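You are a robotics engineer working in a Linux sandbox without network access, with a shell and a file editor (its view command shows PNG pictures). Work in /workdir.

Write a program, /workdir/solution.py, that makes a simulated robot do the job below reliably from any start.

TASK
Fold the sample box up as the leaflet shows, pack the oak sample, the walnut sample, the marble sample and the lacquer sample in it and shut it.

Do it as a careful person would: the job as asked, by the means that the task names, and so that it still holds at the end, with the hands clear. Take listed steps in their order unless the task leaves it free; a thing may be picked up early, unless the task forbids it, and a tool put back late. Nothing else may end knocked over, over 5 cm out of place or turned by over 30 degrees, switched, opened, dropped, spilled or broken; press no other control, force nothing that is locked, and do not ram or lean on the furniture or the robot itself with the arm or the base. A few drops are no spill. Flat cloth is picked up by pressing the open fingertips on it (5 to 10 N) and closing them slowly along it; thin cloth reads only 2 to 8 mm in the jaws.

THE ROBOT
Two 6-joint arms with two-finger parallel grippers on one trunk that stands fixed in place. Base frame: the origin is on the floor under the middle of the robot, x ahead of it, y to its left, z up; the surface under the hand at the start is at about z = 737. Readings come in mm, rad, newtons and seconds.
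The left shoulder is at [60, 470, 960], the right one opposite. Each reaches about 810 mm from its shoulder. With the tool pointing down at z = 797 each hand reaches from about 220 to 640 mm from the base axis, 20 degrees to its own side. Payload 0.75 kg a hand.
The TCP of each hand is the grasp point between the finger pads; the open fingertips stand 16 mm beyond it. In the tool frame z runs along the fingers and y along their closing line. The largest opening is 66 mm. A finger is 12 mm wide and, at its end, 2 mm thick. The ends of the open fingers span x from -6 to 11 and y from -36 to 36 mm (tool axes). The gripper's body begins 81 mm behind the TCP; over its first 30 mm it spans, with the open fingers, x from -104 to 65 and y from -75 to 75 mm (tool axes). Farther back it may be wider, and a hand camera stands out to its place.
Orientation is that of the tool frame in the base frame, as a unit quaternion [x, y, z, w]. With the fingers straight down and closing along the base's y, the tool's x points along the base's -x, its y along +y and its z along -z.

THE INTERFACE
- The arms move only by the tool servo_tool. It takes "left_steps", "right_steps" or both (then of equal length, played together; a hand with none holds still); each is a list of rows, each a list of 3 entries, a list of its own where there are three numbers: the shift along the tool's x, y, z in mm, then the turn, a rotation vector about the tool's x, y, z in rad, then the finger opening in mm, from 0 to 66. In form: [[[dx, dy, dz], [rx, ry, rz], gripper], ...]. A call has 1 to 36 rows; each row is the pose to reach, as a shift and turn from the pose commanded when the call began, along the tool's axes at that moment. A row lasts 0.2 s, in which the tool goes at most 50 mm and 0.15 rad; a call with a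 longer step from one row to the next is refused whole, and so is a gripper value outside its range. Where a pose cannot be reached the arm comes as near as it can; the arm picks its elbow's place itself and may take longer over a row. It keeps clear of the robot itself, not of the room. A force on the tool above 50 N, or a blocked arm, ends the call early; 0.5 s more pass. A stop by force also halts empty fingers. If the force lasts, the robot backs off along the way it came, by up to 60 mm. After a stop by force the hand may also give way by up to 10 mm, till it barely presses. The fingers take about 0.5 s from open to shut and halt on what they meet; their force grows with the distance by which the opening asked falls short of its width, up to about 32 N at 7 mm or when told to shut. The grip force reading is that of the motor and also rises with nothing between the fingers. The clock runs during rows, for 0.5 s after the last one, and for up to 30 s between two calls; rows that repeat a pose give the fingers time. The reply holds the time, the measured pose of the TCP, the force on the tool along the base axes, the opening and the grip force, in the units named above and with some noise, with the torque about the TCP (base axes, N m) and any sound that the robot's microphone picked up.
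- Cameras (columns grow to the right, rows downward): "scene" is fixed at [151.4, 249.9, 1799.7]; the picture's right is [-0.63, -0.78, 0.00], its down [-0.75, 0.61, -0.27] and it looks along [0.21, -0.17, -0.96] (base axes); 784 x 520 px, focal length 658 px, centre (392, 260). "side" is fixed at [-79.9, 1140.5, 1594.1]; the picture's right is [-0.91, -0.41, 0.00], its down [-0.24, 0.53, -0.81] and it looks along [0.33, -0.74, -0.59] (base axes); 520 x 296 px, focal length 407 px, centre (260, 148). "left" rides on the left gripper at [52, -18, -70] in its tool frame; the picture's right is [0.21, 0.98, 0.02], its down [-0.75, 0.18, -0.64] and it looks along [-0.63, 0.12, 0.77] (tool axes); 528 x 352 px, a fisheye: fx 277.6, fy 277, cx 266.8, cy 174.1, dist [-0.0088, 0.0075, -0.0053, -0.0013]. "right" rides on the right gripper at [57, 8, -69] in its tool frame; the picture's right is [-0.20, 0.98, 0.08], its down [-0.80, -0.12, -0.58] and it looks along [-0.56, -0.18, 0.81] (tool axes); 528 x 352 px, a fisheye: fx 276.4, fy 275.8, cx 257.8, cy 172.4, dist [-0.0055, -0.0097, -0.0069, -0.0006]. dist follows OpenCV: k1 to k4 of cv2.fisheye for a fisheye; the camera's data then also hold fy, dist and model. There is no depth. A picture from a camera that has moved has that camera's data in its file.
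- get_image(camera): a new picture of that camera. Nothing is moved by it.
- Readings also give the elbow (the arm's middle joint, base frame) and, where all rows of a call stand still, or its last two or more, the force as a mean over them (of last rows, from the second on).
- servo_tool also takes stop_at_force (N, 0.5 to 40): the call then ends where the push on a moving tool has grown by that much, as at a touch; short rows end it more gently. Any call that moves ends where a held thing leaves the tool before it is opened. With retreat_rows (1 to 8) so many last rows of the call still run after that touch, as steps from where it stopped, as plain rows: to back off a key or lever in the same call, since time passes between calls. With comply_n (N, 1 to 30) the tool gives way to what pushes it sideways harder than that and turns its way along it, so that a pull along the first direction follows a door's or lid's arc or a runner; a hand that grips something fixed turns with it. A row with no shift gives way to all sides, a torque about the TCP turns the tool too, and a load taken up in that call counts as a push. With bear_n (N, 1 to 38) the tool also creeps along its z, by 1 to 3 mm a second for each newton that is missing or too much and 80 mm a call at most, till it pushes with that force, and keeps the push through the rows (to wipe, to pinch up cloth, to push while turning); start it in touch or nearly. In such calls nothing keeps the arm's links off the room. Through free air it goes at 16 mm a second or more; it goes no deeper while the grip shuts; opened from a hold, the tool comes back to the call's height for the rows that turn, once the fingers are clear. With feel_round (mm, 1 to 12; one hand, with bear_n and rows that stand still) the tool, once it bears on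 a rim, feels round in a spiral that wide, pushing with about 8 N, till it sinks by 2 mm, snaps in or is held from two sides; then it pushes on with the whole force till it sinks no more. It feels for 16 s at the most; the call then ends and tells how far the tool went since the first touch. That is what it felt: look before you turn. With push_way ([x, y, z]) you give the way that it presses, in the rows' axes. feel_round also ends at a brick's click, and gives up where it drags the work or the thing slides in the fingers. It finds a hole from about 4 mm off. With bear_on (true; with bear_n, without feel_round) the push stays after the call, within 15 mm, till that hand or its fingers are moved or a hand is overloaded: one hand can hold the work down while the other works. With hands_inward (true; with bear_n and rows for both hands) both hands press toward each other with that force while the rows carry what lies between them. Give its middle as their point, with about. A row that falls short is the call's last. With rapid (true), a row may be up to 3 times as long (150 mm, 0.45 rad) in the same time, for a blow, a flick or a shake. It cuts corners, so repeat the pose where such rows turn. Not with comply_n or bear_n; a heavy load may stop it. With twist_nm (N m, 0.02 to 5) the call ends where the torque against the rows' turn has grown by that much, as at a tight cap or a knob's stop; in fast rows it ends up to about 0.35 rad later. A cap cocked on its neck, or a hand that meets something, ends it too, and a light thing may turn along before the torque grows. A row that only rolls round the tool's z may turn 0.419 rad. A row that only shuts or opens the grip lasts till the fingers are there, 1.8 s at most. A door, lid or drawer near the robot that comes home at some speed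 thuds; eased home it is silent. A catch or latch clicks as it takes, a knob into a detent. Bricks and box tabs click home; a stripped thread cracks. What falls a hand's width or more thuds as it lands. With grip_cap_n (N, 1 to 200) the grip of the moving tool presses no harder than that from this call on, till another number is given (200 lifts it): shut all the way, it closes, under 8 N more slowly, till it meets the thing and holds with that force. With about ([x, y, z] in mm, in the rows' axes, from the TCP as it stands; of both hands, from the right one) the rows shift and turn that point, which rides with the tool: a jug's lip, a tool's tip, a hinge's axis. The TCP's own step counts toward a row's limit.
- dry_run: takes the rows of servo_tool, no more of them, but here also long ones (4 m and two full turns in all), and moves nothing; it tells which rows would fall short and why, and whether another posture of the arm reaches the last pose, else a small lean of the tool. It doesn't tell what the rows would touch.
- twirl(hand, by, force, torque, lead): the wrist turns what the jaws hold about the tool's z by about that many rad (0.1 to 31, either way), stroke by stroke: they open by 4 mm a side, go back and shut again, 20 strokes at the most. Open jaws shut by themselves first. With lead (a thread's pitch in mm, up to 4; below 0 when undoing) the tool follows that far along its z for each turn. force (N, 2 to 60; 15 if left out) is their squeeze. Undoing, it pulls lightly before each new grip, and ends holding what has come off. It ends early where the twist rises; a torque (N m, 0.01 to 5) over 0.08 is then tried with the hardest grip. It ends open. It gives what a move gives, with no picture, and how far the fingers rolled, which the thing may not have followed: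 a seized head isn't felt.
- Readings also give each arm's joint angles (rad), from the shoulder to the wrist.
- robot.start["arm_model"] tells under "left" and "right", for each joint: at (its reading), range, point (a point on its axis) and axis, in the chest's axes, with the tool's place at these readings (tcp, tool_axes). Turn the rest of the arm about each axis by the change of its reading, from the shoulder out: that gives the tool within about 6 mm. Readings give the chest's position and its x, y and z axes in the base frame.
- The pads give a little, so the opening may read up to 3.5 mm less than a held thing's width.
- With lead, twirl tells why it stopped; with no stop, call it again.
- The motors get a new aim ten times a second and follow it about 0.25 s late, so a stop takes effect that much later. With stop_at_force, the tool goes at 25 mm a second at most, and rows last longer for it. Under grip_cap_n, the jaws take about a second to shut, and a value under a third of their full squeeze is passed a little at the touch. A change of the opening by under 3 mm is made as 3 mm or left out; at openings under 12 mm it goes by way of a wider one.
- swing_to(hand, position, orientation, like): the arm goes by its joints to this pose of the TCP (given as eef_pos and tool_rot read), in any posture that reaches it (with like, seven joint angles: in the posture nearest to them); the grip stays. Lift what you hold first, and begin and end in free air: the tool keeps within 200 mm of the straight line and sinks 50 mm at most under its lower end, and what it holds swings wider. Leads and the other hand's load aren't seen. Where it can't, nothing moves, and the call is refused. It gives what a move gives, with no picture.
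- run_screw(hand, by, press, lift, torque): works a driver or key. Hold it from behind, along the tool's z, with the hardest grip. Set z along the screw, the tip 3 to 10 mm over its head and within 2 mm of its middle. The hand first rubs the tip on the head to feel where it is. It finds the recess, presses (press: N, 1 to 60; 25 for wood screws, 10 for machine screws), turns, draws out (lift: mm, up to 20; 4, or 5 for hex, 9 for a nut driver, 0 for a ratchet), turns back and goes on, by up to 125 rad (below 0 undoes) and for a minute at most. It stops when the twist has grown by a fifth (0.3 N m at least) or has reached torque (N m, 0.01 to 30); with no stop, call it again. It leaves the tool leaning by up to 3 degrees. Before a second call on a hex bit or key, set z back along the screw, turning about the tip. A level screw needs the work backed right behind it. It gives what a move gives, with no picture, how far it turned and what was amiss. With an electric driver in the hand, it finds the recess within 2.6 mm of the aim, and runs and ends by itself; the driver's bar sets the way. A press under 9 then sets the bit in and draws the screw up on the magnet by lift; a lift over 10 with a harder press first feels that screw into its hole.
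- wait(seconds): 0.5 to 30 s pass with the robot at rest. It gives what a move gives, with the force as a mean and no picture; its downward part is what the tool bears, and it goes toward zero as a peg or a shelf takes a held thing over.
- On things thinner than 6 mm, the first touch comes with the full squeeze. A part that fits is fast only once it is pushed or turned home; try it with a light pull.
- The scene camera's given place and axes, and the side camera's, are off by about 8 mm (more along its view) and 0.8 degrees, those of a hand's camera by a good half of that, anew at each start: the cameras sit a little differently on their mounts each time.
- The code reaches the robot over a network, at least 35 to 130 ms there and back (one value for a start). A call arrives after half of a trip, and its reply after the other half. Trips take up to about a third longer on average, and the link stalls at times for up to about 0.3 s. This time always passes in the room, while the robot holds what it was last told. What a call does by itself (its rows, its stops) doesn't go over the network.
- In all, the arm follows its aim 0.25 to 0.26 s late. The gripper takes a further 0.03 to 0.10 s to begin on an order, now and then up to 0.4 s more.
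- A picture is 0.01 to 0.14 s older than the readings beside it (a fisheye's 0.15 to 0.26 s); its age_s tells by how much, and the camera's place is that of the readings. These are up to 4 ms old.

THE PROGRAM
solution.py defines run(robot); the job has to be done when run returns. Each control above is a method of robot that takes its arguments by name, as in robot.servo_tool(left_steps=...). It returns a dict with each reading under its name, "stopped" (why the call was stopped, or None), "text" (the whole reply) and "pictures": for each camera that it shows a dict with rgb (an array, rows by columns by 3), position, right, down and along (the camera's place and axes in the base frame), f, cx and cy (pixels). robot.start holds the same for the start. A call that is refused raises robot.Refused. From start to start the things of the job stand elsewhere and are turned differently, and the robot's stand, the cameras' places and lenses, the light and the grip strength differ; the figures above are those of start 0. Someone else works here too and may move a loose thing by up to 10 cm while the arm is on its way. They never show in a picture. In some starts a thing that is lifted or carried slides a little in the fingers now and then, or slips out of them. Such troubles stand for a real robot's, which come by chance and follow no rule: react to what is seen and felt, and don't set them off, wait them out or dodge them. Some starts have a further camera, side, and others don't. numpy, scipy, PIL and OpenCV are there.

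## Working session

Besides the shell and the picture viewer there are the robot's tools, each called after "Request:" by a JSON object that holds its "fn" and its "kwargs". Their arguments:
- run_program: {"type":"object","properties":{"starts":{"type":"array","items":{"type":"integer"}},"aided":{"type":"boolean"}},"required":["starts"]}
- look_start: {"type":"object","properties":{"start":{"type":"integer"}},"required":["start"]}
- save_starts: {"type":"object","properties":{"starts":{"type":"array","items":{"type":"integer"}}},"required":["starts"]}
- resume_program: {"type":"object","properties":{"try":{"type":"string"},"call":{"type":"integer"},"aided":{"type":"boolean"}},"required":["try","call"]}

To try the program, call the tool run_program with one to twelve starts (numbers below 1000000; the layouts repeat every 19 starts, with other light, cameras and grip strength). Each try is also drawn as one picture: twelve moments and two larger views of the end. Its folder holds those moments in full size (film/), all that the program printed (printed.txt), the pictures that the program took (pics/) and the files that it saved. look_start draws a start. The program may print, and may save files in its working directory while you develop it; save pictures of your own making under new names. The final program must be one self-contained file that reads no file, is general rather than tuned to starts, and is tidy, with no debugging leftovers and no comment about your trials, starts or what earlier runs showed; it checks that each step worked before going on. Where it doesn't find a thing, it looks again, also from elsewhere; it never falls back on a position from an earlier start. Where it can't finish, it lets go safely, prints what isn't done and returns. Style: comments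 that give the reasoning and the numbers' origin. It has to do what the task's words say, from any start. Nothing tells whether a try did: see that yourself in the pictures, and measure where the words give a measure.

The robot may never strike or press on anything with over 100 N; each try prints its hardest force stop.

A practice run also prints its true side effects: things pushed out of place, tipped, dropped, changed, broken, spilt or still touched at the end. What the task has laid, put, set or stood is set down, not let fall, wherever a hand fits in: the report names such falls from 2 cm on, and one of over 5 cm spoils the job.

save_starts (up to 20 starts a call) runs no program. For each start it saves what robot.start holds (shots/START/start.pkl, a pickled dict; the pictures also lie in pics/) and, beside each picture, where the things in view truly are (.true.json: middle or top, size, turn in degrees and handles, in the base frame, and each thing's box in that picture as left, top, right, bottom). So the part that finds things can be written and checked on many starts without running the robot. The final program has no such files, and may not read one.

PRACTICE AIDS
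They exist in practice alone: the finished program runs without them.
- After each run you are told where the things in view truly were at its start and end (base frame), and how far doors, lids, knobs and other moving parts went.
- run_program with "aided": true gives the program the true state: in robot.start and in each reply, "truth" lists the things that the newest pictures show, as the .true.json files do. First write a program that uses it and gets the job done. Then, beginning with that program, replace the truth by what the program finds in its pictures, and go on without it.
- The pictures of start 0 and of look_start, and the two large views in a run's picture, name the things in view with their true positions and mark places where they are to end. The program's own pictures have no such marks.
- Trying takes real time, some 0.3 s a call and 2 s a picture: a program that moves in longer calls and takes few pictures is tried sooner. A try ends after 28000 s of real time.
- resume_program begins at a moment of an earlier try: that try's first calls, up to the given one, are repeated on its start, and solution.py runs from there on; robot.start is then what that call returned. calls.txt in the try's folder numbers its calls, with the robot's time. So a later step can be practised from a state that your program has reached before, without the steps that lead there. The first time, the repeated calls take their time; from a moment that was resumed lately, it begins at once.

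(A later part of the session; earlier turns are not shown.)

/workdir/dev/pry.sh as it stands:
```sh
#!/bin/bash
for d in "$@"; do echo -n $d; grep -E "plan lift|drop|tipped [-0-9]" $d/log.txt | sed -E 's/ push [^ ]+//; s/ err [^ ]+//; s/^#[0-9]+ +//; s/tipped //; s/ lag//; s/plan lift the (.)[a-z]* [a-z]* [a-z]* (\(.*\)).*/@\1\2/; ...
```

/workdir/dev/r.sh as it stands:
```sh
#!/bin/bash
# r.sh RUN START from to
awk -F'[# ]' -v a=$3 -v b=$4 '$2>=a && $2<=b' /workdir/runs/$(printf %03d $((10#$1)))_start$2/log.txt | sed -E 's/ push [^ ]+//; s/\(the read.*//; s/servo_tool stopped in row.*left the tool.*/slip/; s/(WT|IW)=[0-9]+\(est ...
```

```bash
cd /workdir && dev/pry.sh runs/118_start29 runs/118_start28 | cut -c1-300; dev/r.sh 118 29 255 320 | cut -c1-110 | grep -E "plan|look|tipped|drop" | head -12
```

```text
runs/118_start29
l(0, 0, -1)|drop 2.7 1,1,0 w65.8 F21 |-1.5 G8 -1,2,0 w55.1 F24 |-3.5 G0 -2,2,0 w54.1 F6 |-2.5 G0 5,3,1 w53.8 F11 |-2.3 G0 5,3,1 w40.8 F12 |18 G0 2,0,0 w38.5 F24 |38 G0 3,-1,1 w36.9 F28 |
l(-30, 0, -1)|drop 2.9 0,2,0 w65.5 F24 |-1.7 G8 -1,1,0 w57.7 F26 |-3.7 G0 -2,2,0 w56.4 F13 |-2.7 G0 5,4,1 w56.4 F11 |-2.5 G0 6,3,1 w40.8 F12 |2 G0 1,1,-1 w39.8 F22 |18 G0 5,0,-1 w37.2 F35 |38 G0 7,-1,0 w36.1 F31 |
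l(0, 0, -1)|drop 3.1 0,3,0 w65 F24 |-1.8 G8 -2,3,-1 w58.2 F24 |-3.8 G0 -2,2,0 w57.2 F14 |-2.8 G0 4,4,0 w57.2 F10 |-2.6 G0 5,4,0 w41.1 F4 |18 G0 1,1,0 w38.7 F24 |38 G0 3,0,1 w37.2 F26 |
l(0, 0, -1)|drop 3.1 0,1,0 w65.3 F21 |-1.8 G8 -2,2,0 w58 F24 |-3.8 G0 -1,1,0 w56.7 F13 |-2.8 G0 4,3,0 w56.9 F8 |-2.6 G0 5,4,1 w41.1 F4 |2 G0 1,1,-1 w40.0 F24 |18 G0 4,0,-1 w37.2 F38 |38 G0 8,-1,1 w36.7 F31 |
l(0, -5, -1)|drop 2.9 0,2,-1 w65.5 F26 |-1.7 G8 -2,2,-1 w58.5 F25 |-3.7 G0 -1,1,0 w57.5 F13 |-2.7 G0 4,4,0 w57.7 F11 |-2.5 G0 4,4,0 w41.6 F12 |18 G0 1,1,0 w39.3 F25 |38 G0 3,0,0 w37.4 F28 |
l(-30, 0, -1)|drop 3 1,1,0 w65.5 F23 |-1.7 G7 -2,1,-1 w59.5 F23 |-3.7 G0 -1,1,1 w58.2 F15 |-2.7 G0 5,4,0 w58.5 F11 |-2.5 G0 5,3,0 w41.3 F3 |2 G0 2,0,-1 w40.3 F25 |18 G0 5,0,-1 w37.7 F36 |38 G0 8,-2,0 w36.7 F32 |
l(0, 0, -1)|drop 2.6 0,3,-1 w65.3 F23 |-1.4 G7 -1,2,0 w57.2 F21 |-3.4 G0 3,2,0 w65 F26 |-2.4 G0 1,0,0 w55.4 F23 |-2.2 G8 2,0,0 w54.9 F23 |18 G0 7,1,-2 w39.8 F19 |38 G0 3,-1,0 w37.4 F26 |
l(-30, 0, -1)|drop 3.1 0,2,-1 w65 F24 |-1.9 G8 -1,1,0 w57.5 F25 |-3.9 G0 -1,2,0 w56.4 F30 |-2.9 G0 -1,2,-1 w56.9 F25 |-2.7 G8 0,1,-1 w56.7 F23 |2 G8 1,0,0 w56.4 F22 LS=6|18 G13 4,0,-1 w54.9 F38 LS=22|38 G0 8,2,-5 w36.7 F31 LS=8|
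l(0, -5, -1)|drop 3.3 0,2,0 w65.5 F24 |-2 G7 -2,2,0 w56.7 F23 |-4 G0 -2,2,1 w55.6 F13 |-3 G0 4,4,1 w55.9 F2 |-2.8 G0 4,4,1 w40.6 F10 |18 G0 0,0,0 w38.2 F24 tilt2 LS=2|38 G0 2,-1,1 w36.9 F26 tilt2 |
runs/118_start28
l(0, 0, -1)|drop 7.8 -3,4,0 w64.7 F32 |-1.7 G10 -2,3,0 w53.6 F29 |-3.7 G1 -5,4,0 w51.2 F15 |-2.7 G1 -4,3,0 w51.1 F36 |-2.5 G9 -4,3,0 w51 F35 |18 G0 2,2,-1 w40.0 F28 |38 G0 0,0,1 w38.4 F37 |
l(-30, 0, -1)|drop 7.3 -3,5,0 w64.5 F35 |-1.7 G9 -2,4,0 w53.9 F29 |-3.7 G1 -4,4,0 w51.2 F16 |-2.7 G1 -4,3,0 w51.2 F34 |-2.5 G9 -4,3,0 w51 F32 |2 G9 -3,4,0 w50.8 F35 LS=6|18 G0 3,3,-1 w38.9 F33 LS=1|38 G0 3,0,1 w37.9 F36 |
l(-30, 0, -1)|drop 2.6 -2,3,0 w65 F30 |-1.4 G9 -1,3,0 w56.4 F26 |-3.4 G2 -3,3,0 w54.2 F14 |-2.4 G1 -3,3,0 w54 F30 |-2.2 G9 -2,3,0 w53.8 F31 |18 G6 -1,2,0 w52.6 F35 LS=24|38 G0 2,2,-2 w41.0 F34 LS=8|
l(0, 0, -1)|drop 2.5 -2,3,0 w65.1 F28 |-1.3 G6 -1,3,0 w55.3 F27 |-3.3 G2 -2,3,0 w54.3 F13 |-2.3 G2 -2,3,0 w54 F32 |-2.1 G9 -1,3,0 w53.9 F30 |2 G9 -1,3,0 w53.8 F33 LS=12|18 G16 0,2,1 w52.4 F39 LS=30|38 G11 4,1,2 w44.7 F34 LS=41|
r(60, 10, 1)|drop 3 -1,1,0 w65.7 F21 |-1.8 G9 0,1,1 w61 F15 |-3.8 G0 1,2,1 w58 F26 |-2.8 G0 -1,2,0 w61 F26 |-2.6 G7 -1,2,0 w60.1 F24 |18 G0 -10,2,-3 w40.7 F18 |38 G0 -2,1,2 w39.1 F15 |
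r(60, 5, 1)|drop 3.1 -2,2,0 w65.7 F20 |-1.8 G9 0,2,0 w61.5 F17 |-3.8 G0 1,2,1 w60.3 F33 |-2.8 G1 -1,2,0 w61.7 F25 |-2.6 G9 -1,2,0 w61.2 F13 |2 G6 -2,3,0 w60.3 F25 RS=5|18 G15 -3,3,0 w58.7 F45 RS=25|38 G0 -7,3,-5 w38.1 F24 RS=14|
r(60, 5, 1)|drop 3.1 -2,3,-1 w65.7 F19 |-1.8 G5 1,3,0 w49.8 F13 RS=16|-3.8 G0 -2,3,0 w47.9 F23 |-2.8 G0 -2,4,0 w48.6 F23 |-2.6 G9 -2,3,0 w48.3 F23 |18 G6 -2,3,0 w46.1 F15 RS=38|38 G9 0,4,1 w42.6 F19 RS=57|
i(0, 0, -1)|drop 2.9 -3,-2,0 w65.1 F29 |-1.6 G6 -2,-2,0 w55.4 F28 |-3.6 G1 -2,-4,1 w54 F14 |-2.6 G1 -2,-3,0 w54 F30 |-2.4 G10 -2,-3,0 w53.8 F30 |18 G7 -2,-2,0 w52.9 F34 WT=12 IW=11|38 G5 -2,-2,1 w51.2 F39 WT=16 IW=30|
#262 plan lift the left side left (0, 0, -1) 21 21
#267 drop 2.7 lag 1,1,0 w65.8 F21 err -6,2,-1,0 
#269 tipped -1.5 G8 lag -1,2,0 w55.1 F24 err -2,1,-1,0 
#270 tipped -3.5 G0 lag -2,2,0 w54.1 F6 err -3,2,-1,0 
#271 tipped -2.5 G0 lag 5,3,1 w53.8 F11 err -9,1,-1,0 
#272 tipped -2.3 G0 lag 5,3,1 w40.8 F12 err -16,1,-1,-1 
#273 tipped 18.0 G0 lag 2,0,0 w38.5 F24 err -17,2,-1,-1 
#274 tipped 38.0 G0 lag 3,-1,1 w36.9 F28 err -21,4,-1,-2 
#281 look 1.00 [425. 56.] 12 err -1,0,-1,0 
#286 look 1.00 [424. 56.] 12 err -2,0,-1,0 
#286 plan lift the left side left (-30, 0, -1) 29 29
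#290 drop 2.9 lag 0,2,0 w65.5 F24 err -2,1,-1,-1 
```

```bash
cd /workdir && dev/r.sh 118 31 880 955 | cut -c1-150; dev/r.sh 118 22 345 361 | cut -c1-170 | head -9
```

```text
#889 look 0.87 [430. 18.] 17 err 0,-4,-1,0 
#893 over lag 2,0,4 w65.9 F10 err 0,-5,-1,0 BW=91 L=57
#900 look 0.80 [430. 13.] 17 err -1,-5,-1,0 WT=94(est 89)
#900 plan tuck the flap in right (0, -1) 18 18
#900 plan back the box left (45, 1) 18 18
#904 low lag 1,4,6 w65.9 F15 err -3,0,-1,-1 L=63
#910 stop lag 1,1,1 w65.9 F21 err -2,1,-1,-2 
#913 bent lag 1,-3,-2 w45.7 F8 err 0,-3,-1,-3 FL=97 RBE=90 LBE=90
#914 in lag 3,-2,4 w46.1 F14 err -2,-4,-1,-3 L=75
#915 flush lag 11,-23,1 w34.6 F26 err -12,-9,-1,-1 BW=87 L=92 FL=-4
#917 !! slip
#927 look 0.89 [425. 34.] 16 err -1,-3,-1,-1 WT=94(est 89) IW=86(est 89) L=55 FL=16(est 90) LBE=89(est 93)
#927 SETBACK the lid is not flush
#935 look 0.89 [426. 35.] 16 err 0,-3,-1,-1 WT=94(est 89) IW=86(est 89) FL=16(est 90) LBE=89(est 93)
#935 held swing the lid over (48, -1) 47 ((0, -83, 51), 0, 50, 1, 66.0) 21 24 False
#942 look 0.93 [426. 31.] 17 err 0,-4,-1,-1 WT=95(est 89) IW=84(est 89) FL=16(est 90) LBE=89(est 93)
#946 over lag 1,-1,1 w65.9 F10 err 0,-4,-1,-1 BW=84 L=67 LW=91
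#954 look 0.50 [427. 22.] 16 err -1,-5,-1,-1 WT=95(est 89) BW=83(est 116) L=65(est 29) FL=-6(est 90) LBE=89(est 93)
#954 SETBACK the box was not recognised

#345 look 0.95 [371. 67.] -6 err -3,1,1,0 
#352 over lag 1,4,0 w60.7 F17 err 0,-2,1,-1 RS=131
#360 look 0.97 [368. 72.] -4 err -3,3,1,1 RS=79
#360 ===== 4 fold the right back ear t=778
#360 goal [404. 60. 734.2] -4
#361 !! servo_tool right hand out of reach, approached as far as the arm can: row 12 (row 12: the arm would meet the other arm; short by 4.0 mm and 0.0 rad)
#361 SETBACK the right arm was stopped: out of reach
#361 SETBACK swing_to was refused: it found no way there; nothing moved
#361 SETBACK swing_to was refused: it found no way there; nothing moved
```

```bash
cd /workdir && for d in runs/11[678]*; do echo -n "${d#runs/} "; grep -E "^#[0-9]+ +(low|bent|in|flush) " $d/log.txt | head -4 | sed -E 's/ push [^ ]+//; s/^#[0-9]+ +//; s/ err (-?[0-9]+),(-?[0-9]+),(-?[0-9]+),-?[0-9]+/ e\2/; s/ lag//; s/ F[0-9]+//; s/ w65.9//; s/ [LR][A-Z]+=[0-9]+//g; s/ BW=[0-9]+//; s/^[a-z]+//' | tr '\n' '|'; echo; done | cut -c1-170
```

```text
116_start1  0,3,4 w65.8 e2 L=65| 1,0,2 w27.6 e1 L=74 FL=101| 1,-1,-3 w27.3 e0 L=86 FL=98| -1,-1,-2 w31.2 e0 L=93 FL=87|
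116_start12 
116_start14  0,3,2 w66.0 e-2 L=66| -1,0,1 w24.5 e-2 L=74 FL=106| 0,-1,-2 w27.8 e-2 L=86 FL=98| -1,-1,-2 w30.8 e1 L=93 FL=87|
116_start15  -2,1,0 w65.7 e-2 L=67| 0,0,-2 w26.6 e-4 L=76 FL=106| 1,1,4 w26.5 e-4 L=85| -1,-1,-2 w29.3 e-1 L=93 FL=87|
116_start2  -1,1,1 e1 L=66| -1,0,0 w26.5 e-2 L=75 FL=100| 0,-1,-1 w26.5 e-1 L=86 FL=94| -1,-1,-1 w31.6 e3 L=93 FL=87|
116_start8  -1,1,2 w66.0 e0 L=66| 0,0,1 w27.0 e-1 L=74 FL=103| 2,-1,-2 w26.7 e-1 L=85 FL=99| 0,-2,-3 w30.8 e-1 L=93 FL=87|
117_start0  -1,2,2 e-1 L=66| 0,0,1 w27.0 e-2 L=74 FL=101| 0,-1,-3 w27.0 e-2 L=87 FL=96| 0,-2,-2 w31.0 e0 L=93 FL=87|
117_start11  -1,2,4 w65.8 e4 L=66| -1,-1,1 w26.1 e3 L=74 FL=102| 1,-2,-2 w28.9 e3 L=86 FL=96| -3,-1,-2 w29.1 e5 L=93 FL=87|
117_start12  0,2,6 e-5 L=65| -1,-1,-2 w26.5 e-8 L=75 FL=101| 2,0,3 w26.5 e-8 L=84| -1,-1,-3 w31.6 e-7 L=93 FL=86|
117_start16  -1,2,1 e-5 L=66| 1,0,0 w24.6 e-6 L=74 FL=104| 1,0,-2 w27.8 e-6 L=85 FL=98| 0,-1,-2 w31.0 e-6 L=93 FL=87|
117_start17  -1,1,-1 e-4 L=67| 0,0,-1 w24.6 e-6 L=75 FL=105| 0,1,1 w27.7 e-6 L=85 FL=103| 0,-1,-2 w30.9 e-4 L=93 FL=87|
117_start5  -1,2,2 w65.6 e2 L=66| 0,0,1 w26.2 e1 L=74 FL=104| 2,0,0 w29.3 e0 L=86 FL=100| -1,0,-2 w31.7 e4 L=93 FL=87|
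118_start22 
118_start23  -1,-1,2 w65.6 e-1 L=66| 0,-1,0 w26.2 e-1 L=74 FL=101| 2,0,0 w27.0 e-2 L=84| -1,-1,-2 w31.1 e1 L=93 FL=87|
118_start24  0,3,4 w65.7 e1 L=65| 0,1,-1 w26.7 e-2 L=74 FL=104| 0,0,-1 w26.7 e-2 L=85 FL=100| -1,1,-1 w30.7 e2 L=92 FL=87|
118_start25  0,1,1 w65.8 e2 L=66| 0,0,1 w26.7 e-4 L=74 FL=100| 0,0,-1 w26.7 e-4 L=86| -1,-1,-2 w30.7 e0 L=93 FL=87|
118_start26  -2,1,-3 w66.0 e1 L=68| 0,0,-2 w24.4 e0 L=74 FL=107| 2,2,5 w28.2 e0 L=82 FL=105| -2,-2,-2 w31.2 e0 L=93 FL=87|
118_start28  1,1,2 e0 L=66| 0,1,0 w26.6 e-1 L=74 FL=103| 1,1,0 w26.9 e-1 L=84| 0,-1,-2 w31.1 e-1 L=93 FL=87|
118_start29 
118_start31  1,4,6 e0 L=63| 1,-3,-2 w45.7 e-3 FL=97| 3,-2,4 w46.1 e-4 L=75| 11,-23,1 w34.6 e-9 L=92 FL=-4|
118_start32  -2,0,2 w65.8 e4 L=66| -1,-1,0 w26.5 e2 L=74 FL=106| 4,0,1 w26.5 e2 L=85| -1,-3,-2 w31.5 e6 L=93 FL=87|
118_start37  2,2,4 w66.0 e3 L=66| 0,0,1 w24.8 e1 L=74 FL=104| 0,-1,-3 w27.7 e1 L=86 FL=98| -1,-1,-2 w30.7 e1 L=93 FL=87|
```

```bash
cd /workdir && wc -l src/*.py && cat src/a_core.py
```

```text
   535 src/a_core.py
   491 src/b_vision.py
   157 src/c_table.py
   291 src/d_bench.py
   563 src/e_fold.py
   432 src/f_pack.py
    65 src/g_run.py
    95 src/z_dev.py
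  2629 total
"""Fold the sample box, pack the four samples in it and shut it.

The blank lies loose and its creases spring back, so it is first slid to where both
arms reach it: one hand holds it down while the other bends a panel past its place.
The hand cameras are calibrated on the flat blank, and after every step a hinged
model of the blank is fitted to their pictures to see what the step achieved.

Lengths are in mm, forces in N, joint angles in rad and all other angles in degrees.
The box frame has its origin on the table under the middle of the box's floor, with
y toward the lid and z up.
"""
import re
from collections import namedtuple
from functools import lru_cache
from itertools import product

import cv2
import numpy as np
from scipy import ndimage
from scipy.optimize import linear_sum_assignment
from scipy.spatial.distance import cdist
from scipy.spatial.transform import Rotation


class Setback(Exception):
    """A step did not go as planned; it may be tried again after a new look."""


class OutOfReach(Setback):
    """No hand can do a step with the things where they are."""


class GiveUp(Exception):
    """The job cannot be finished."""


# ---------------------------------------------------------------- geometry

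UP = np.array([0.0, 0.0, 1.0])

# A pose of a hand: the point midway between its fingertips, its axes, its opening.
Pose = namedtuple("Pose", "p R width")


def vec(*values):
    return np.array(values, float)


def norm(v):
    return np.linalg.norm(v, axis=-1)


def cos_sin(angle):
    return vec(np.cos(np.radians(angle)), np.sin(np.radians(angle)))


def level(angle):
    """The horizontal unit vector with that bearing."""
    return vec(*cos_sin(angle), 0)


def bearing(v):
    return np.degrees(np.arctan2(v[1], v[0]))


def wrap(angle):
    return (angle + 180) % 360 - 180


def about(axis, radians):
    """Rotation about the coordinate axis 0, 1 or 2."""
    j, k = (axis + 1) % 3, (axis + 2) % 3
    R = np.eye(3)
    R[j, j] = R[k, k] = np.cos(radians)
    R[k, j] = np.sin(radians)
    R[j, k] = -R[k, j]
    return R


def rot_x(angle):
    return about(0, np.radians(angle))


def rot_y(angle):
    return about(1, np.radians(angle))


def rot_z(angle):
    return about(2, np.radians(angle))


def from_rotvec(v):
    return cv2.Rodrigues(np.asarray(v, float))[0]


def to_rotvec(R):
    return Rotation.from_matrix(R).as_rotvec()


def tipped(toward, angle):
    """Rotation that tips the vertical over by `angle` toward a bearing."""
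    return rot_z(toward) @ rot_y(angle) @ rot_z(-toward)


def hand_axes(closing, lean=0, tilt=0, flip=1):
    """Axes of a hand that points down and closes along the bearing `closing`.

    `tilt` tips the hand's body away from that bearing, `lean` tips it sideways
    (both fingertips stay level), and `flip` = -1 turns it half round.
    """
    down = np.array([[0, flip, 0], [flip, 0, 0], [0, 0, -1.0]])
    return rot_z(closing) @ rot_y(-tilt) @ rot_x(-lean) @ down


def shifted(pose, shift):
    return pose._replace(p=pose.p + shift)


def swung(pose, pivot, R):
    return Pose(pivot + R @ (pose.p - pivot), R @ pose.R, pose.width)


def opened(pose, width):
    return pose._replace(width=width)


def between(start, poses, step, turn):
    """The poses with others filled in, at most `step` mm and `turn` rad apart."""
    filled = []
    for end in poses:
        swing = to_rotvec(start.R.T @ end.R)
        count = int(np.ceil(max(norm(end.p - start.p) / step, norm(swing) / turn, 1)))
        for part in np.arange(1, count + 1) / count:
            filled.append(Pose(start.p + (end.p - start.p) * part,
                               start.R @ from_rotvec(swing * part), end.width))
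        start = end
    return filled


# ---------------------------------------------------------------- one arm

# Link lengths, the kink of the upper arm and the joint ranges, from the arm model.
UPPER_ARM, FOREARM, WRIST_TO_TIP, KINK = 305.85, 300.0, 215.7, 0.19595
JOINT_LOW = vec(-3.054, -1.815, 0.035, -3.054, -1.8326, -3.054)
JOINT_HIGH = vec(3.054, 1.2217, 3.107, 3.054, 2.199, 3.054)
TCP_TO_TIP, OPEN = 16.0, 66.0
# How the soft joints lag their command, identified from commands and readings:
# stiffness (N m/rad), sag per N m of gravity, and the dead band of friction (rad).
STIFFNESS = vec(200, 300, 400, 75, 100, 30)
SAG = vec(0, -0.0028, -0.0018, -0.0135, -0.0026, 0)
DEAD_BAND = vec(0.0027, 0.0095, 0.0072, 0.0018, 0.0033, 0.004)
DEAD_BAND_PER_LOAD = vec(0, 0.00125, 0, 0, 0, 0)
# Balls that cover the hand, measured in pictures of it: tool x, tool y (a finger's
# from its pad), height above the fingertips, radius.
FINGER_BALLS = [(0, 2, 5, 6), (0, 5, 20, 12), (0, 10, 45, 19), (0, 12, 75, 26)]
BODY_BALLS = ([(0, y, 107, 27) for y in (-54, -20, 20, 54)]
              + [(0, 0, height, 40) for height in (145, 185, 216)]
              + [(58, 0, 97, 25), (-55, 0, 135, 33), (-80, 0, 135, 33)])


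class Arm:
    """Kinematics of one arm, and what has to be commanded to get it somewhere.

    `q` are true joint angles: the readings plus the calibrated `offset`.
    """

    def __init__(self, name, reply):
        self.name = name
        self.side = 1 if name == "left" else -1
        self.signs = vec(-self.side, 1, 1, -self.side, 1, -self.side)
        self.shoulder = vec(60, 470 * self.side, reply["chest position"][2])
        # Calibration: joint offsets, shift of the shoulder, error of the camera mount.
        self.offset, self.shift, self.mount = np.zeros(6), np.zeros(3), np.zeros(6)
        self.drift = np.zeros(3)  # from where the hand is to where the robot takes it to be
        self.push = np.zeros(3)  # force that the fingertips are to exert
        self.read(reply)
        self.start_over(min(self.width, OPEN))

    def read(self, reply):
        # The position is read more finely than the joints, so it refines them.
        q = np.delete(reply[self.name + "_joint angles"], 2)
        R = self.forward(q)[1]
        tip = reply[self.name + "_eef_pos"] + R[:, 2] * TCP_TO_TIP + self.shift
        self.reading = self.inverse(tip, R, q)
        self.width, self.force = reply[self.name + "_width"], norm(reply[self.name + "_force"])

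    @property
    def q(self):
        return self.reading + self.offset

    @property
    def pose(self):
        return Pose(*self.forward(self.q), self.width)

    def stopped(self):
        """After a stop the robot commands the place where the arm is, sag included."""
        self.command = self.reading + self.lead(self.q, 0)
        self.command_known = False

    def start_over(self, width):
        """Take the place where the arm is as its goal."""
        self.stopped()
        self.goal_q, self.goal = self.q, opened(self.pose, width)
        self.heading, self.trim = np.zeros(6), np.zeros(6)

    def chain(self, q):
        """Shoulder, elbow, wrist, the tool's axes and the six joint axes."""
        a = q * self.signs
        waist = about(2, a[0])
        fore = waist @ about(1, a[1] + a[2] - np.pi / 2)
        rolled = fore @ about(0, a[3])
        R = (rolled @ about(1, a[4]) @ about(0, a[5]))[:, ::-1] * [-1, 1, 1]
        shoulder = self.shoulder + self.shift
        elbow = shoulder + waist @ about(1, a[1] + KINK)[:, 2] * UPPER_ARM
        axes = vec(waist[:, 2], waist[:, 1], waist[:, 1], fore[:, 0], rolled[:, 1], R[:, 2])
        return shoulder, elbow, elbow + fore[:, 0] * FOREARM, R, axes * self.signs[:, None]

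    def forward(self, q):
        wrist, R = self.chain(q)[2:4]
        return wrist + R[:, 2] * WRIST_TO_TIP, R

    def inverse(self, p, R, near):
        """Joint angles for a pose: of the two wrist postures, the one nearer `near`."""
        wrist = p - R[:, 2] * WRIST_TO_TIP - self.shoulder - self.shift
        a, b = UPPER_ARM, FOREARM
        span = np.clip(norm(wrist), 20, a + b - 1e-3)
        upper = (np.arctan2(norm(wrist[:2]), wrist[2])
                 - np.arccos((a * a + span * span - b * b) / (2 * a * span)))
        bend = np.pi - np.arccos((a * a + b * b - span * span) / (2 * a * b))
        waist = np.arctan2(wrist[1], wrist[0])
        fore = about(2, waist) @ about(1, upper + bend - np.pi / 2)
        M = fore.T @ (R * [-1, 1, 1])[:, ::-1]
        postures = []
        for k in (1, -1):
            q = self.signs * vec(waist, upper - KINK, bend + KINK,
                                 np.arctan2(k * M[1, 0], -k * M[2, 0]),
                                 k * np.arccos(np.clip(M[0, 0], -1, 1)),
                                 np.arctan2(k * M[0, 1], k * M[0, 2]))
            postures.append(near + (q - near + np.pi) % (2 * np.pi) - np.pi)
        return min(postures, key=lambda q: abs(q - near).sum())

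    def posture(self, pose):
        """Joint angles for a pose, with the forearm not rolled much past a quarter turn."""
        q = self.inverse(pose.p, pose.R, vec(0.8, 0.8, 1, 0, 0.3, 0))
        other = q * [1, 1, 1, 1, -1, 1] - np.sign(q) * [0, 0, 0, np.pi, 0, np.pi]
        return min(q, other, key=lambda q: abs(q[3]) + 0.66 * (q[4] < 0))

    def lead(self, q, heading):
        """How far the command must lie ahead of q, for joints going by `heading`."""
        shoulder, elbow, wrist, R, axes = self.chain(q)
        pivots = vec(shoulder, shoulder, elbow, wrist, wrist, wrist)
        load = np.zeros(6)
        for mass, middle, carriers in ((0.8, 0.3 * shoulder + 0.7 * elbow, 2),
                                       (0.85, 0.3 * elbow + 0.7 * wrist, 3),
                                       (0.9, wrist + R[:, 2] * 90, 5)):
            lever = middle - pivots
            torque = (axes[:, 1] * lever[:, 0] - axes[:, 0] * lever[:, 1]) * mass * 9.81e-3
            load[:carriers] += torque[:carriers]
        return load * SAG + heading * (DEAD_BAND + abs(load) * DEAD_BAND_PER_LOAD)

    def jacobian(self, q):
        """How the fingertips move with each joint, in m/rad."""
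        shoulder, elbow, wrist, R, axes = self.chain(q)
        return np.cross(axes, wrist + R[:, 2] * WRIST_TO_TIP
                        - vec(shoulder, shoulder, elbow, wrist, wrist, wrist)) / 1000

    def command_for(self, q):
        """The command that brings the joints to q while the tips exert `push`."""
        give = self.jacobian(q) @ self.push / STIFFNESS
        return q - self.offset + self.lead(q, self.heading) + self.trim + give

    def digs_in(self, q, motion):
        """Whether tips that are held back from a level motion press down about as hard as they push."""
        J = self.jacobian(q)
        force = np.linalg.solve(J.T / STIFFNESS @ J, motion)
        return -force[2] > 0.95 * force @ motion / norm(motion)

    def tcp(self, command):
        """The TCP's pose for a command, as the robot itself reckons it."""
        p, R = self.forward(command)
        return p - self.shift - R[:, 2] * TCP_TO_TIP, R

    def steps(self, rows):
        """Joint commands with openings as servo_tool's argument."""
        p0, R0 = self.tcp(self.command)
        poses = [(*self.tcp(command), float(np.clip(width, 0, OPEN))) for command, width in rows]
        return {self.name + "_steps": [[(R0.T @ (p - p0)).tolist(), to_rotvec(R0.T @ R).tolist(), width]
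                                       for p, R, width in poses]}

    def balls(self, q, width):
        """Rows of x, y, z, radius that cover the hand and the forearm."""
        _, elbow, wrist, R, _ = self.chain(q)
        hand = vec(*[(x, k * (width / 2 + y), height, radius)
                     for x, y, height, radius in FINGER_BALLS for k in (1, -1)], *BODY_BALLS)
        hand[:, 2] = WRIST_TO_TIP - hand[:, 2]
        hand[:, :3] = wrist + hand[:, :3] @ R.T
        forearm = np.full((6, 4), 55.0)
        forearm[:, :3] = wrist + np.outer(np.arange(1, 7) / 6, elbow - wrist)
        return np.vstack([hand, forearm])

    def drawn_in(self, pose):
        """The pose, drawn toward the shoulder if the wrist would be out of reach."""
        wrist = pose.p - pose.R[:, 2] * WRIST_TO_TIP - self.shoulder
        reach = np.sqrt(592 ** 2 - wrist[2] ** 2) - 0.15 * max(wrist[2], 0)
        return shifted(pose, -wrist * [1, 1, 0] * max(0, 1 - reach / norm(wrist[:2])))


def gap(balls, others):
    """The least distance between two sets of balls."""
    if not len(balls) or not len(others):
        return np.inf
    return (cdist(balls[:, :3], others[:, :3]) - balls[:, 3:] - others[:, 3]).min()


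# ---------------------------------------------------------------- moving both arms

# The platform that carries the arms overhangs the table: front edge, underside, top.
PLATFORM_X, PLATFORM_LOW, PLATFORM_HIGH = 192.0, 773.0, 833.0
TABLE_Z = 737.0  # as told, to within 10 mm; the calibration finds the true height
NO_BALLS = np.zeros((0, 4))

# A checked way for one arm. `margin` is the room to spare, in mm or their like.
Way = namedtuple("Way", "arm make option poses q balls margin cost")


class Rig:
    """Plans and sends the motions of the two arms."""

    def __init__(self, robot):
        self.robot = robot
        self.left, self.right = self.arms = [Arm(name, robot.start) for name in ("left", "right")]
        self.obstacles = NO_BALLS  # the leaflet's stand
        self.table_z = TABLE_Z
        self.clicks = 0

    def other(self, arm):
        return self.right if arm is self.left else self.left

    def call(self, control, **arguments):
        try:
            reply = getattr(self.robot, control)(**arguments)
        except self.robot.Refused as refusal:
            raise Setback(f"{control} was refused: {refusal}") from None
        if control not in ("get_image", "dry_run"):
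            for arm in self.arms:
                arm.read(reply)
        self.clicks += reply["text"].count("click")
        DEV.reply(control, reply)  # DEV
        return reply

    def wait(self, seconds):
        self.call("wait", seconds=seconds)

    def move(self, arm, poses, step=25, turn=0.1, dwell=0, touching=False, **options):
        """Go through the poses in straight lines, then stay for `dwell` rows.

        In free air, what the arm falls short by is trimmed off its next commands.
        """
        poses = between(arm.goal, poses, step, turn)
        free = not (touching or arm.push.any())
        q, moved_from, rows = arm.goal_q, (arm.q if free else arm.goal_q.copy()), []
        for pose in poses + poses[-1:] * dwell:
            q = arm.inverse(pose.p, pose.R, q)
            if (np.any(q - arm.offset < JOINT_LOW + 0.02) or np.any(q - arm.offset > JOINT_HIGH - 0.02)
                    or norm(arm.forward(q)[0] - pose.p) > 1):
                raise Setback(f"the {arm.name} arm does not reach {pose.p.round()}")
            moving = abs(q - moved_from) > 0.0015
            arm.heading[moving] = np.sign(q - moved_from)[moving]
            moved_from[moving] = q[moving]
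            rows.append((arm.command_for(q), pose.width))
        arm.goal_q, arm.goal = q, poses[-1]
        before = arm.q
        self.send(arm, rows, 42 if free else 12, options)
        DEV.moved(arm, free)  # DEV
        if free:
            # A joint that has stayed stuck beyond its goal tells nothing.
            tells = (abs(arm.q - before) > 0.002) | ((q - arm.q) * arm.heading > 0)
            arm.trim += 0.6 * tells * np.clip(q - arm.q, -0.01, 0.01)

    def send(self, arm, rows, longest, options):
        """Send joint commands as servo rows, each within the limits for a row."""
        while rows:
            split, last = [], arm.command
            for command, width in rows:
                (p0, R0), (p1, R1) = arm.tcp(last), arm.tcp(command)
                count = int(np.ceil(max(norm(p1 - p0) / longest, norm(to_rotvec(R0.T @ R1)) / 0.135,
                                        abs(command - last).max() / 0.16, 1) - 1e-3))
                split += [(last + (command - last) * k / count, width) for k in range(1, count + 1)]
                last = command
            reply = self.call("servo_tool", **arm.steps(split[:36]), **options)
            (arm.command, width), rows = split[:36][-1], split[36:]
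            other = self.other(arm)
            if "held thing left" in reply["text"]:
                # Card that slides in the jaws ends a call too; callers check the opening.
                # A stop resets both hands' commands, so the other has to take up its push anew.
                arm.stopped()
                other.stopped()
                if other.push.any():
                    self.move(other, [other.goal])
                row = re.search(r"in row (\d+)", reply["text"])
                rows = split[(int(row.group(1)) if row else len(split[:36])) - 1:]
            elif reply["stopped"] or "out of reach" in reply["text"]:
                arm.start_over(width)
                other.stopped()
                raise Setback(f"the {arm.name} arm was stopped: {reply['stopped'] or 'out of reach'}")

    def settle(self, arm):
        """In free air, close in on the goal until it is met to about a millimetre."""
        for _ in range(3):
            if norm(arm.pose.p - arm.goal.p) > 1.2:
                self.move(arm, [arm.goal])
        if norm(arm.pose.p - arm.goal.p) > 6:
            arm.trim[:] = 0
            raise Setback(f"something is in the {arm.name} hand's way")

    def insist(self, arm, along=None):
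        """Against springy card the arm gives by about 2 mm a newton: push to make that up.

        With `along`, only what is missing in that direction counts.
        """
        for _ in range(2):
            short = arm.goal.p - arm.pose.p
            if along is not None:
                short = along * (along @ short)
            if norm(short) > 1.2:
                arm.push = arm.push + np.clip(0.7 * short, -4, 4)
                self.move(arm, [arm.goal])

    def bear_down(self, arm, force):
        """Press hard, going by the force reading, since that stops a call at 50 N."""
        for _ in range(4):
            arm.push = arm.push - UP * np.clip(0.8 * (force - arm.force), -5, 18)
            self.move(arm, [arm.goal])

    def pin_command(self, arm):
        """Rows count from the last command, which only swing_to sets outright."""
        if not arm.command_known:
            arm.trim[:] = 0
            command = arm.command_for(arm.goal_q)
            p, R = arm.tcp(command)
            self.call("swing_to", hand=arm.name, position=p.tolist(),
                      orientation=Rotation.from_matrix(R).as_quat().tolist(),
                      like=np.insert(command, 2, 0).tolist())
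            arm.command, arm.command_known = command, True

    def room(self, balls):
        """Distance of balls from the platform, the obstacles and, fingers excepted, the table.

        The large balls keep farther from the table: the gripper's motor has corners.
        """
        x, _, z, radius = balls.T
        beyond = np.maximum([x - PLATFORM_X, np.maximum(z - PLATFORM_HIGH, PLATFORM_LOW - z)], 0)
        return min((np.hypot(*beyond) - radius).min(), gap(balls, self.obstacles),
                   (z - radius - 14 * (radius > 30))[radius > 20].min() - self.table_z)

    def ways(self, arm, make, options, cost=lambda *option: 0, avoid=NO_BALLS):
        """The options for which the arm can go through the poses `make(*option)`."""
        found = []
        for option in options:
            poses = make(*option)
            q = first = arm.posture(poses[0])
            margin, balls = np.inf, []
            for pose in poses:
                last, q = q, arm.inverse(pose.p, pose.R, q)
                # Keep off the joints' ends, the stretched elbow and the straight wrist.
                margin = min(margin, 200 * (min(*(q - JOINT_LOW), *(JOINT_HIGH - q)) - 0.05),
                             200 * (q[2] - 0.4), 200 * (q[4] * np.sign(first[4]) - 0.15),
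                             40 * (1.2 - abs(q[3] - last[3])))
                if margin < 0:
                    break
                balls.append(arm.balls(q, pose.width))
            else:
                balls = np.vstack(balls)
                # The balls are up to 10 mm larger than what they cover.
                margin = min(margin, self.room(balls) + 10, gap(balls, avoid) + 3)
                if margin > 0:
                    found.append(Way(arm, make, option, poses, first, balls, margin, cost(*option)))
        return found

    def apart(self, arm, balls, others):
        """The gap between an arm and the other: the true one, or that which the robot reckons."""
        return min(gap(balls, others), gap(balls, others + np.r_[self.other(arm).drift - arm.drift, -4]))

    def clearance(self, way):
        """The way's margin, with the other arm where it now is."""
        other = self.other(way.arm)
        return min(way.margin, self.apart(way.arm, way.balls, other.balls(other.q, other.width)) + 10)

    @staticmethod
    def merit(way, margin):
        """Room counts up to 25 mm; beyond, what is cheap and needs little turning wins."""
        return min(margin, 25) - way.cost - 0.5 * abs(way.q - way.arm.goal_q)[3:].sum()

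    def best(self, ways, purpose):
        if not ways:
            raise OutOfReach(f"no hand reaches to {purpose}")
        way = max(ways, key=lambda way: self.merit(way, self.clearance(way)))
        DEV.log("plan", purpose, way.arm.name, way.option, round(way.margin), round(self.clearance(way)))  # DEV
        return way

    def travel(self, arm, pose, near, avoid):
        """Go to a pose by the joints, as directly as the things to `avoid` allow."""
        self.pin_command(arm)
        other = self.other(arm)
        end = arm.inverse(pose.p, pose.R, near)
        lowest = min(arm.goal.p[2], pose.p[2])

        def raised(pose, q, rise, aside):
            pose = arm.drawn_in(shifted(pose, vec(0, aside * arm.side, rise)))
            return arm.inverse(pose.p, pose.R, q)

        routes = []
        for rise, aside in ((0, 0), (50, 0), (120, 0), (50, 100), (150, 150)):
            knots = [arm.goal_q, end]
            if rise:
                knots[1:1] = [raised(arm.goal, arm.goal_q, rise, aside), raised(pose, end, rise, aside)]
            route = np.vstack([np.linspace(a, b, int(abs(b - a).max() / 0.09) + 2)[1:]
                               for a, b in zip(knots, knots[1:])])
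            poses = [Pose(*arm.forward(q), pose.width) for q in route]
            # The fingers take up to five rows to shut.
            balls = np.vstack([arm.balls(q, max(pose.width, arm.width * (row < 5))) for row, q in enumerate(route)])
            dip = lowest - min(step.p[2] for step in poses)
            apart = self.apart(arm, balls, other.balls(other.q, other.width))
            rooms = np.minimum([apart, self.room(balls), gap(balls, avoid), 25 - dip], 15)
            if apart < 35:  # the robot has its own idea of the arms' shape
                rows = [(arm.command_for(q), pose.width) for q in route[::len(route) // 36 + 1]]
                rooms[0] -= 100 * ("short" in self.call("dry_run", **arm.steps(rows))["text"])
            routes.append((rooms.sum() - 0.02 * rise, rooms.min(), poses))
            if rooms.min() > 11:
                break
        _, room, poses = max(routes, key=lambda route: route[0])
        if room < 5: DEV.log("tight travel", arm.name, [round(r[0]) - 45 for r in routes])  # DEV
        if room < -15:
            raise Setback(f"the {arm.name} arm finds no free way")
        self.move(arm, poses, step=40, turn=0.13, dwell=1)
```

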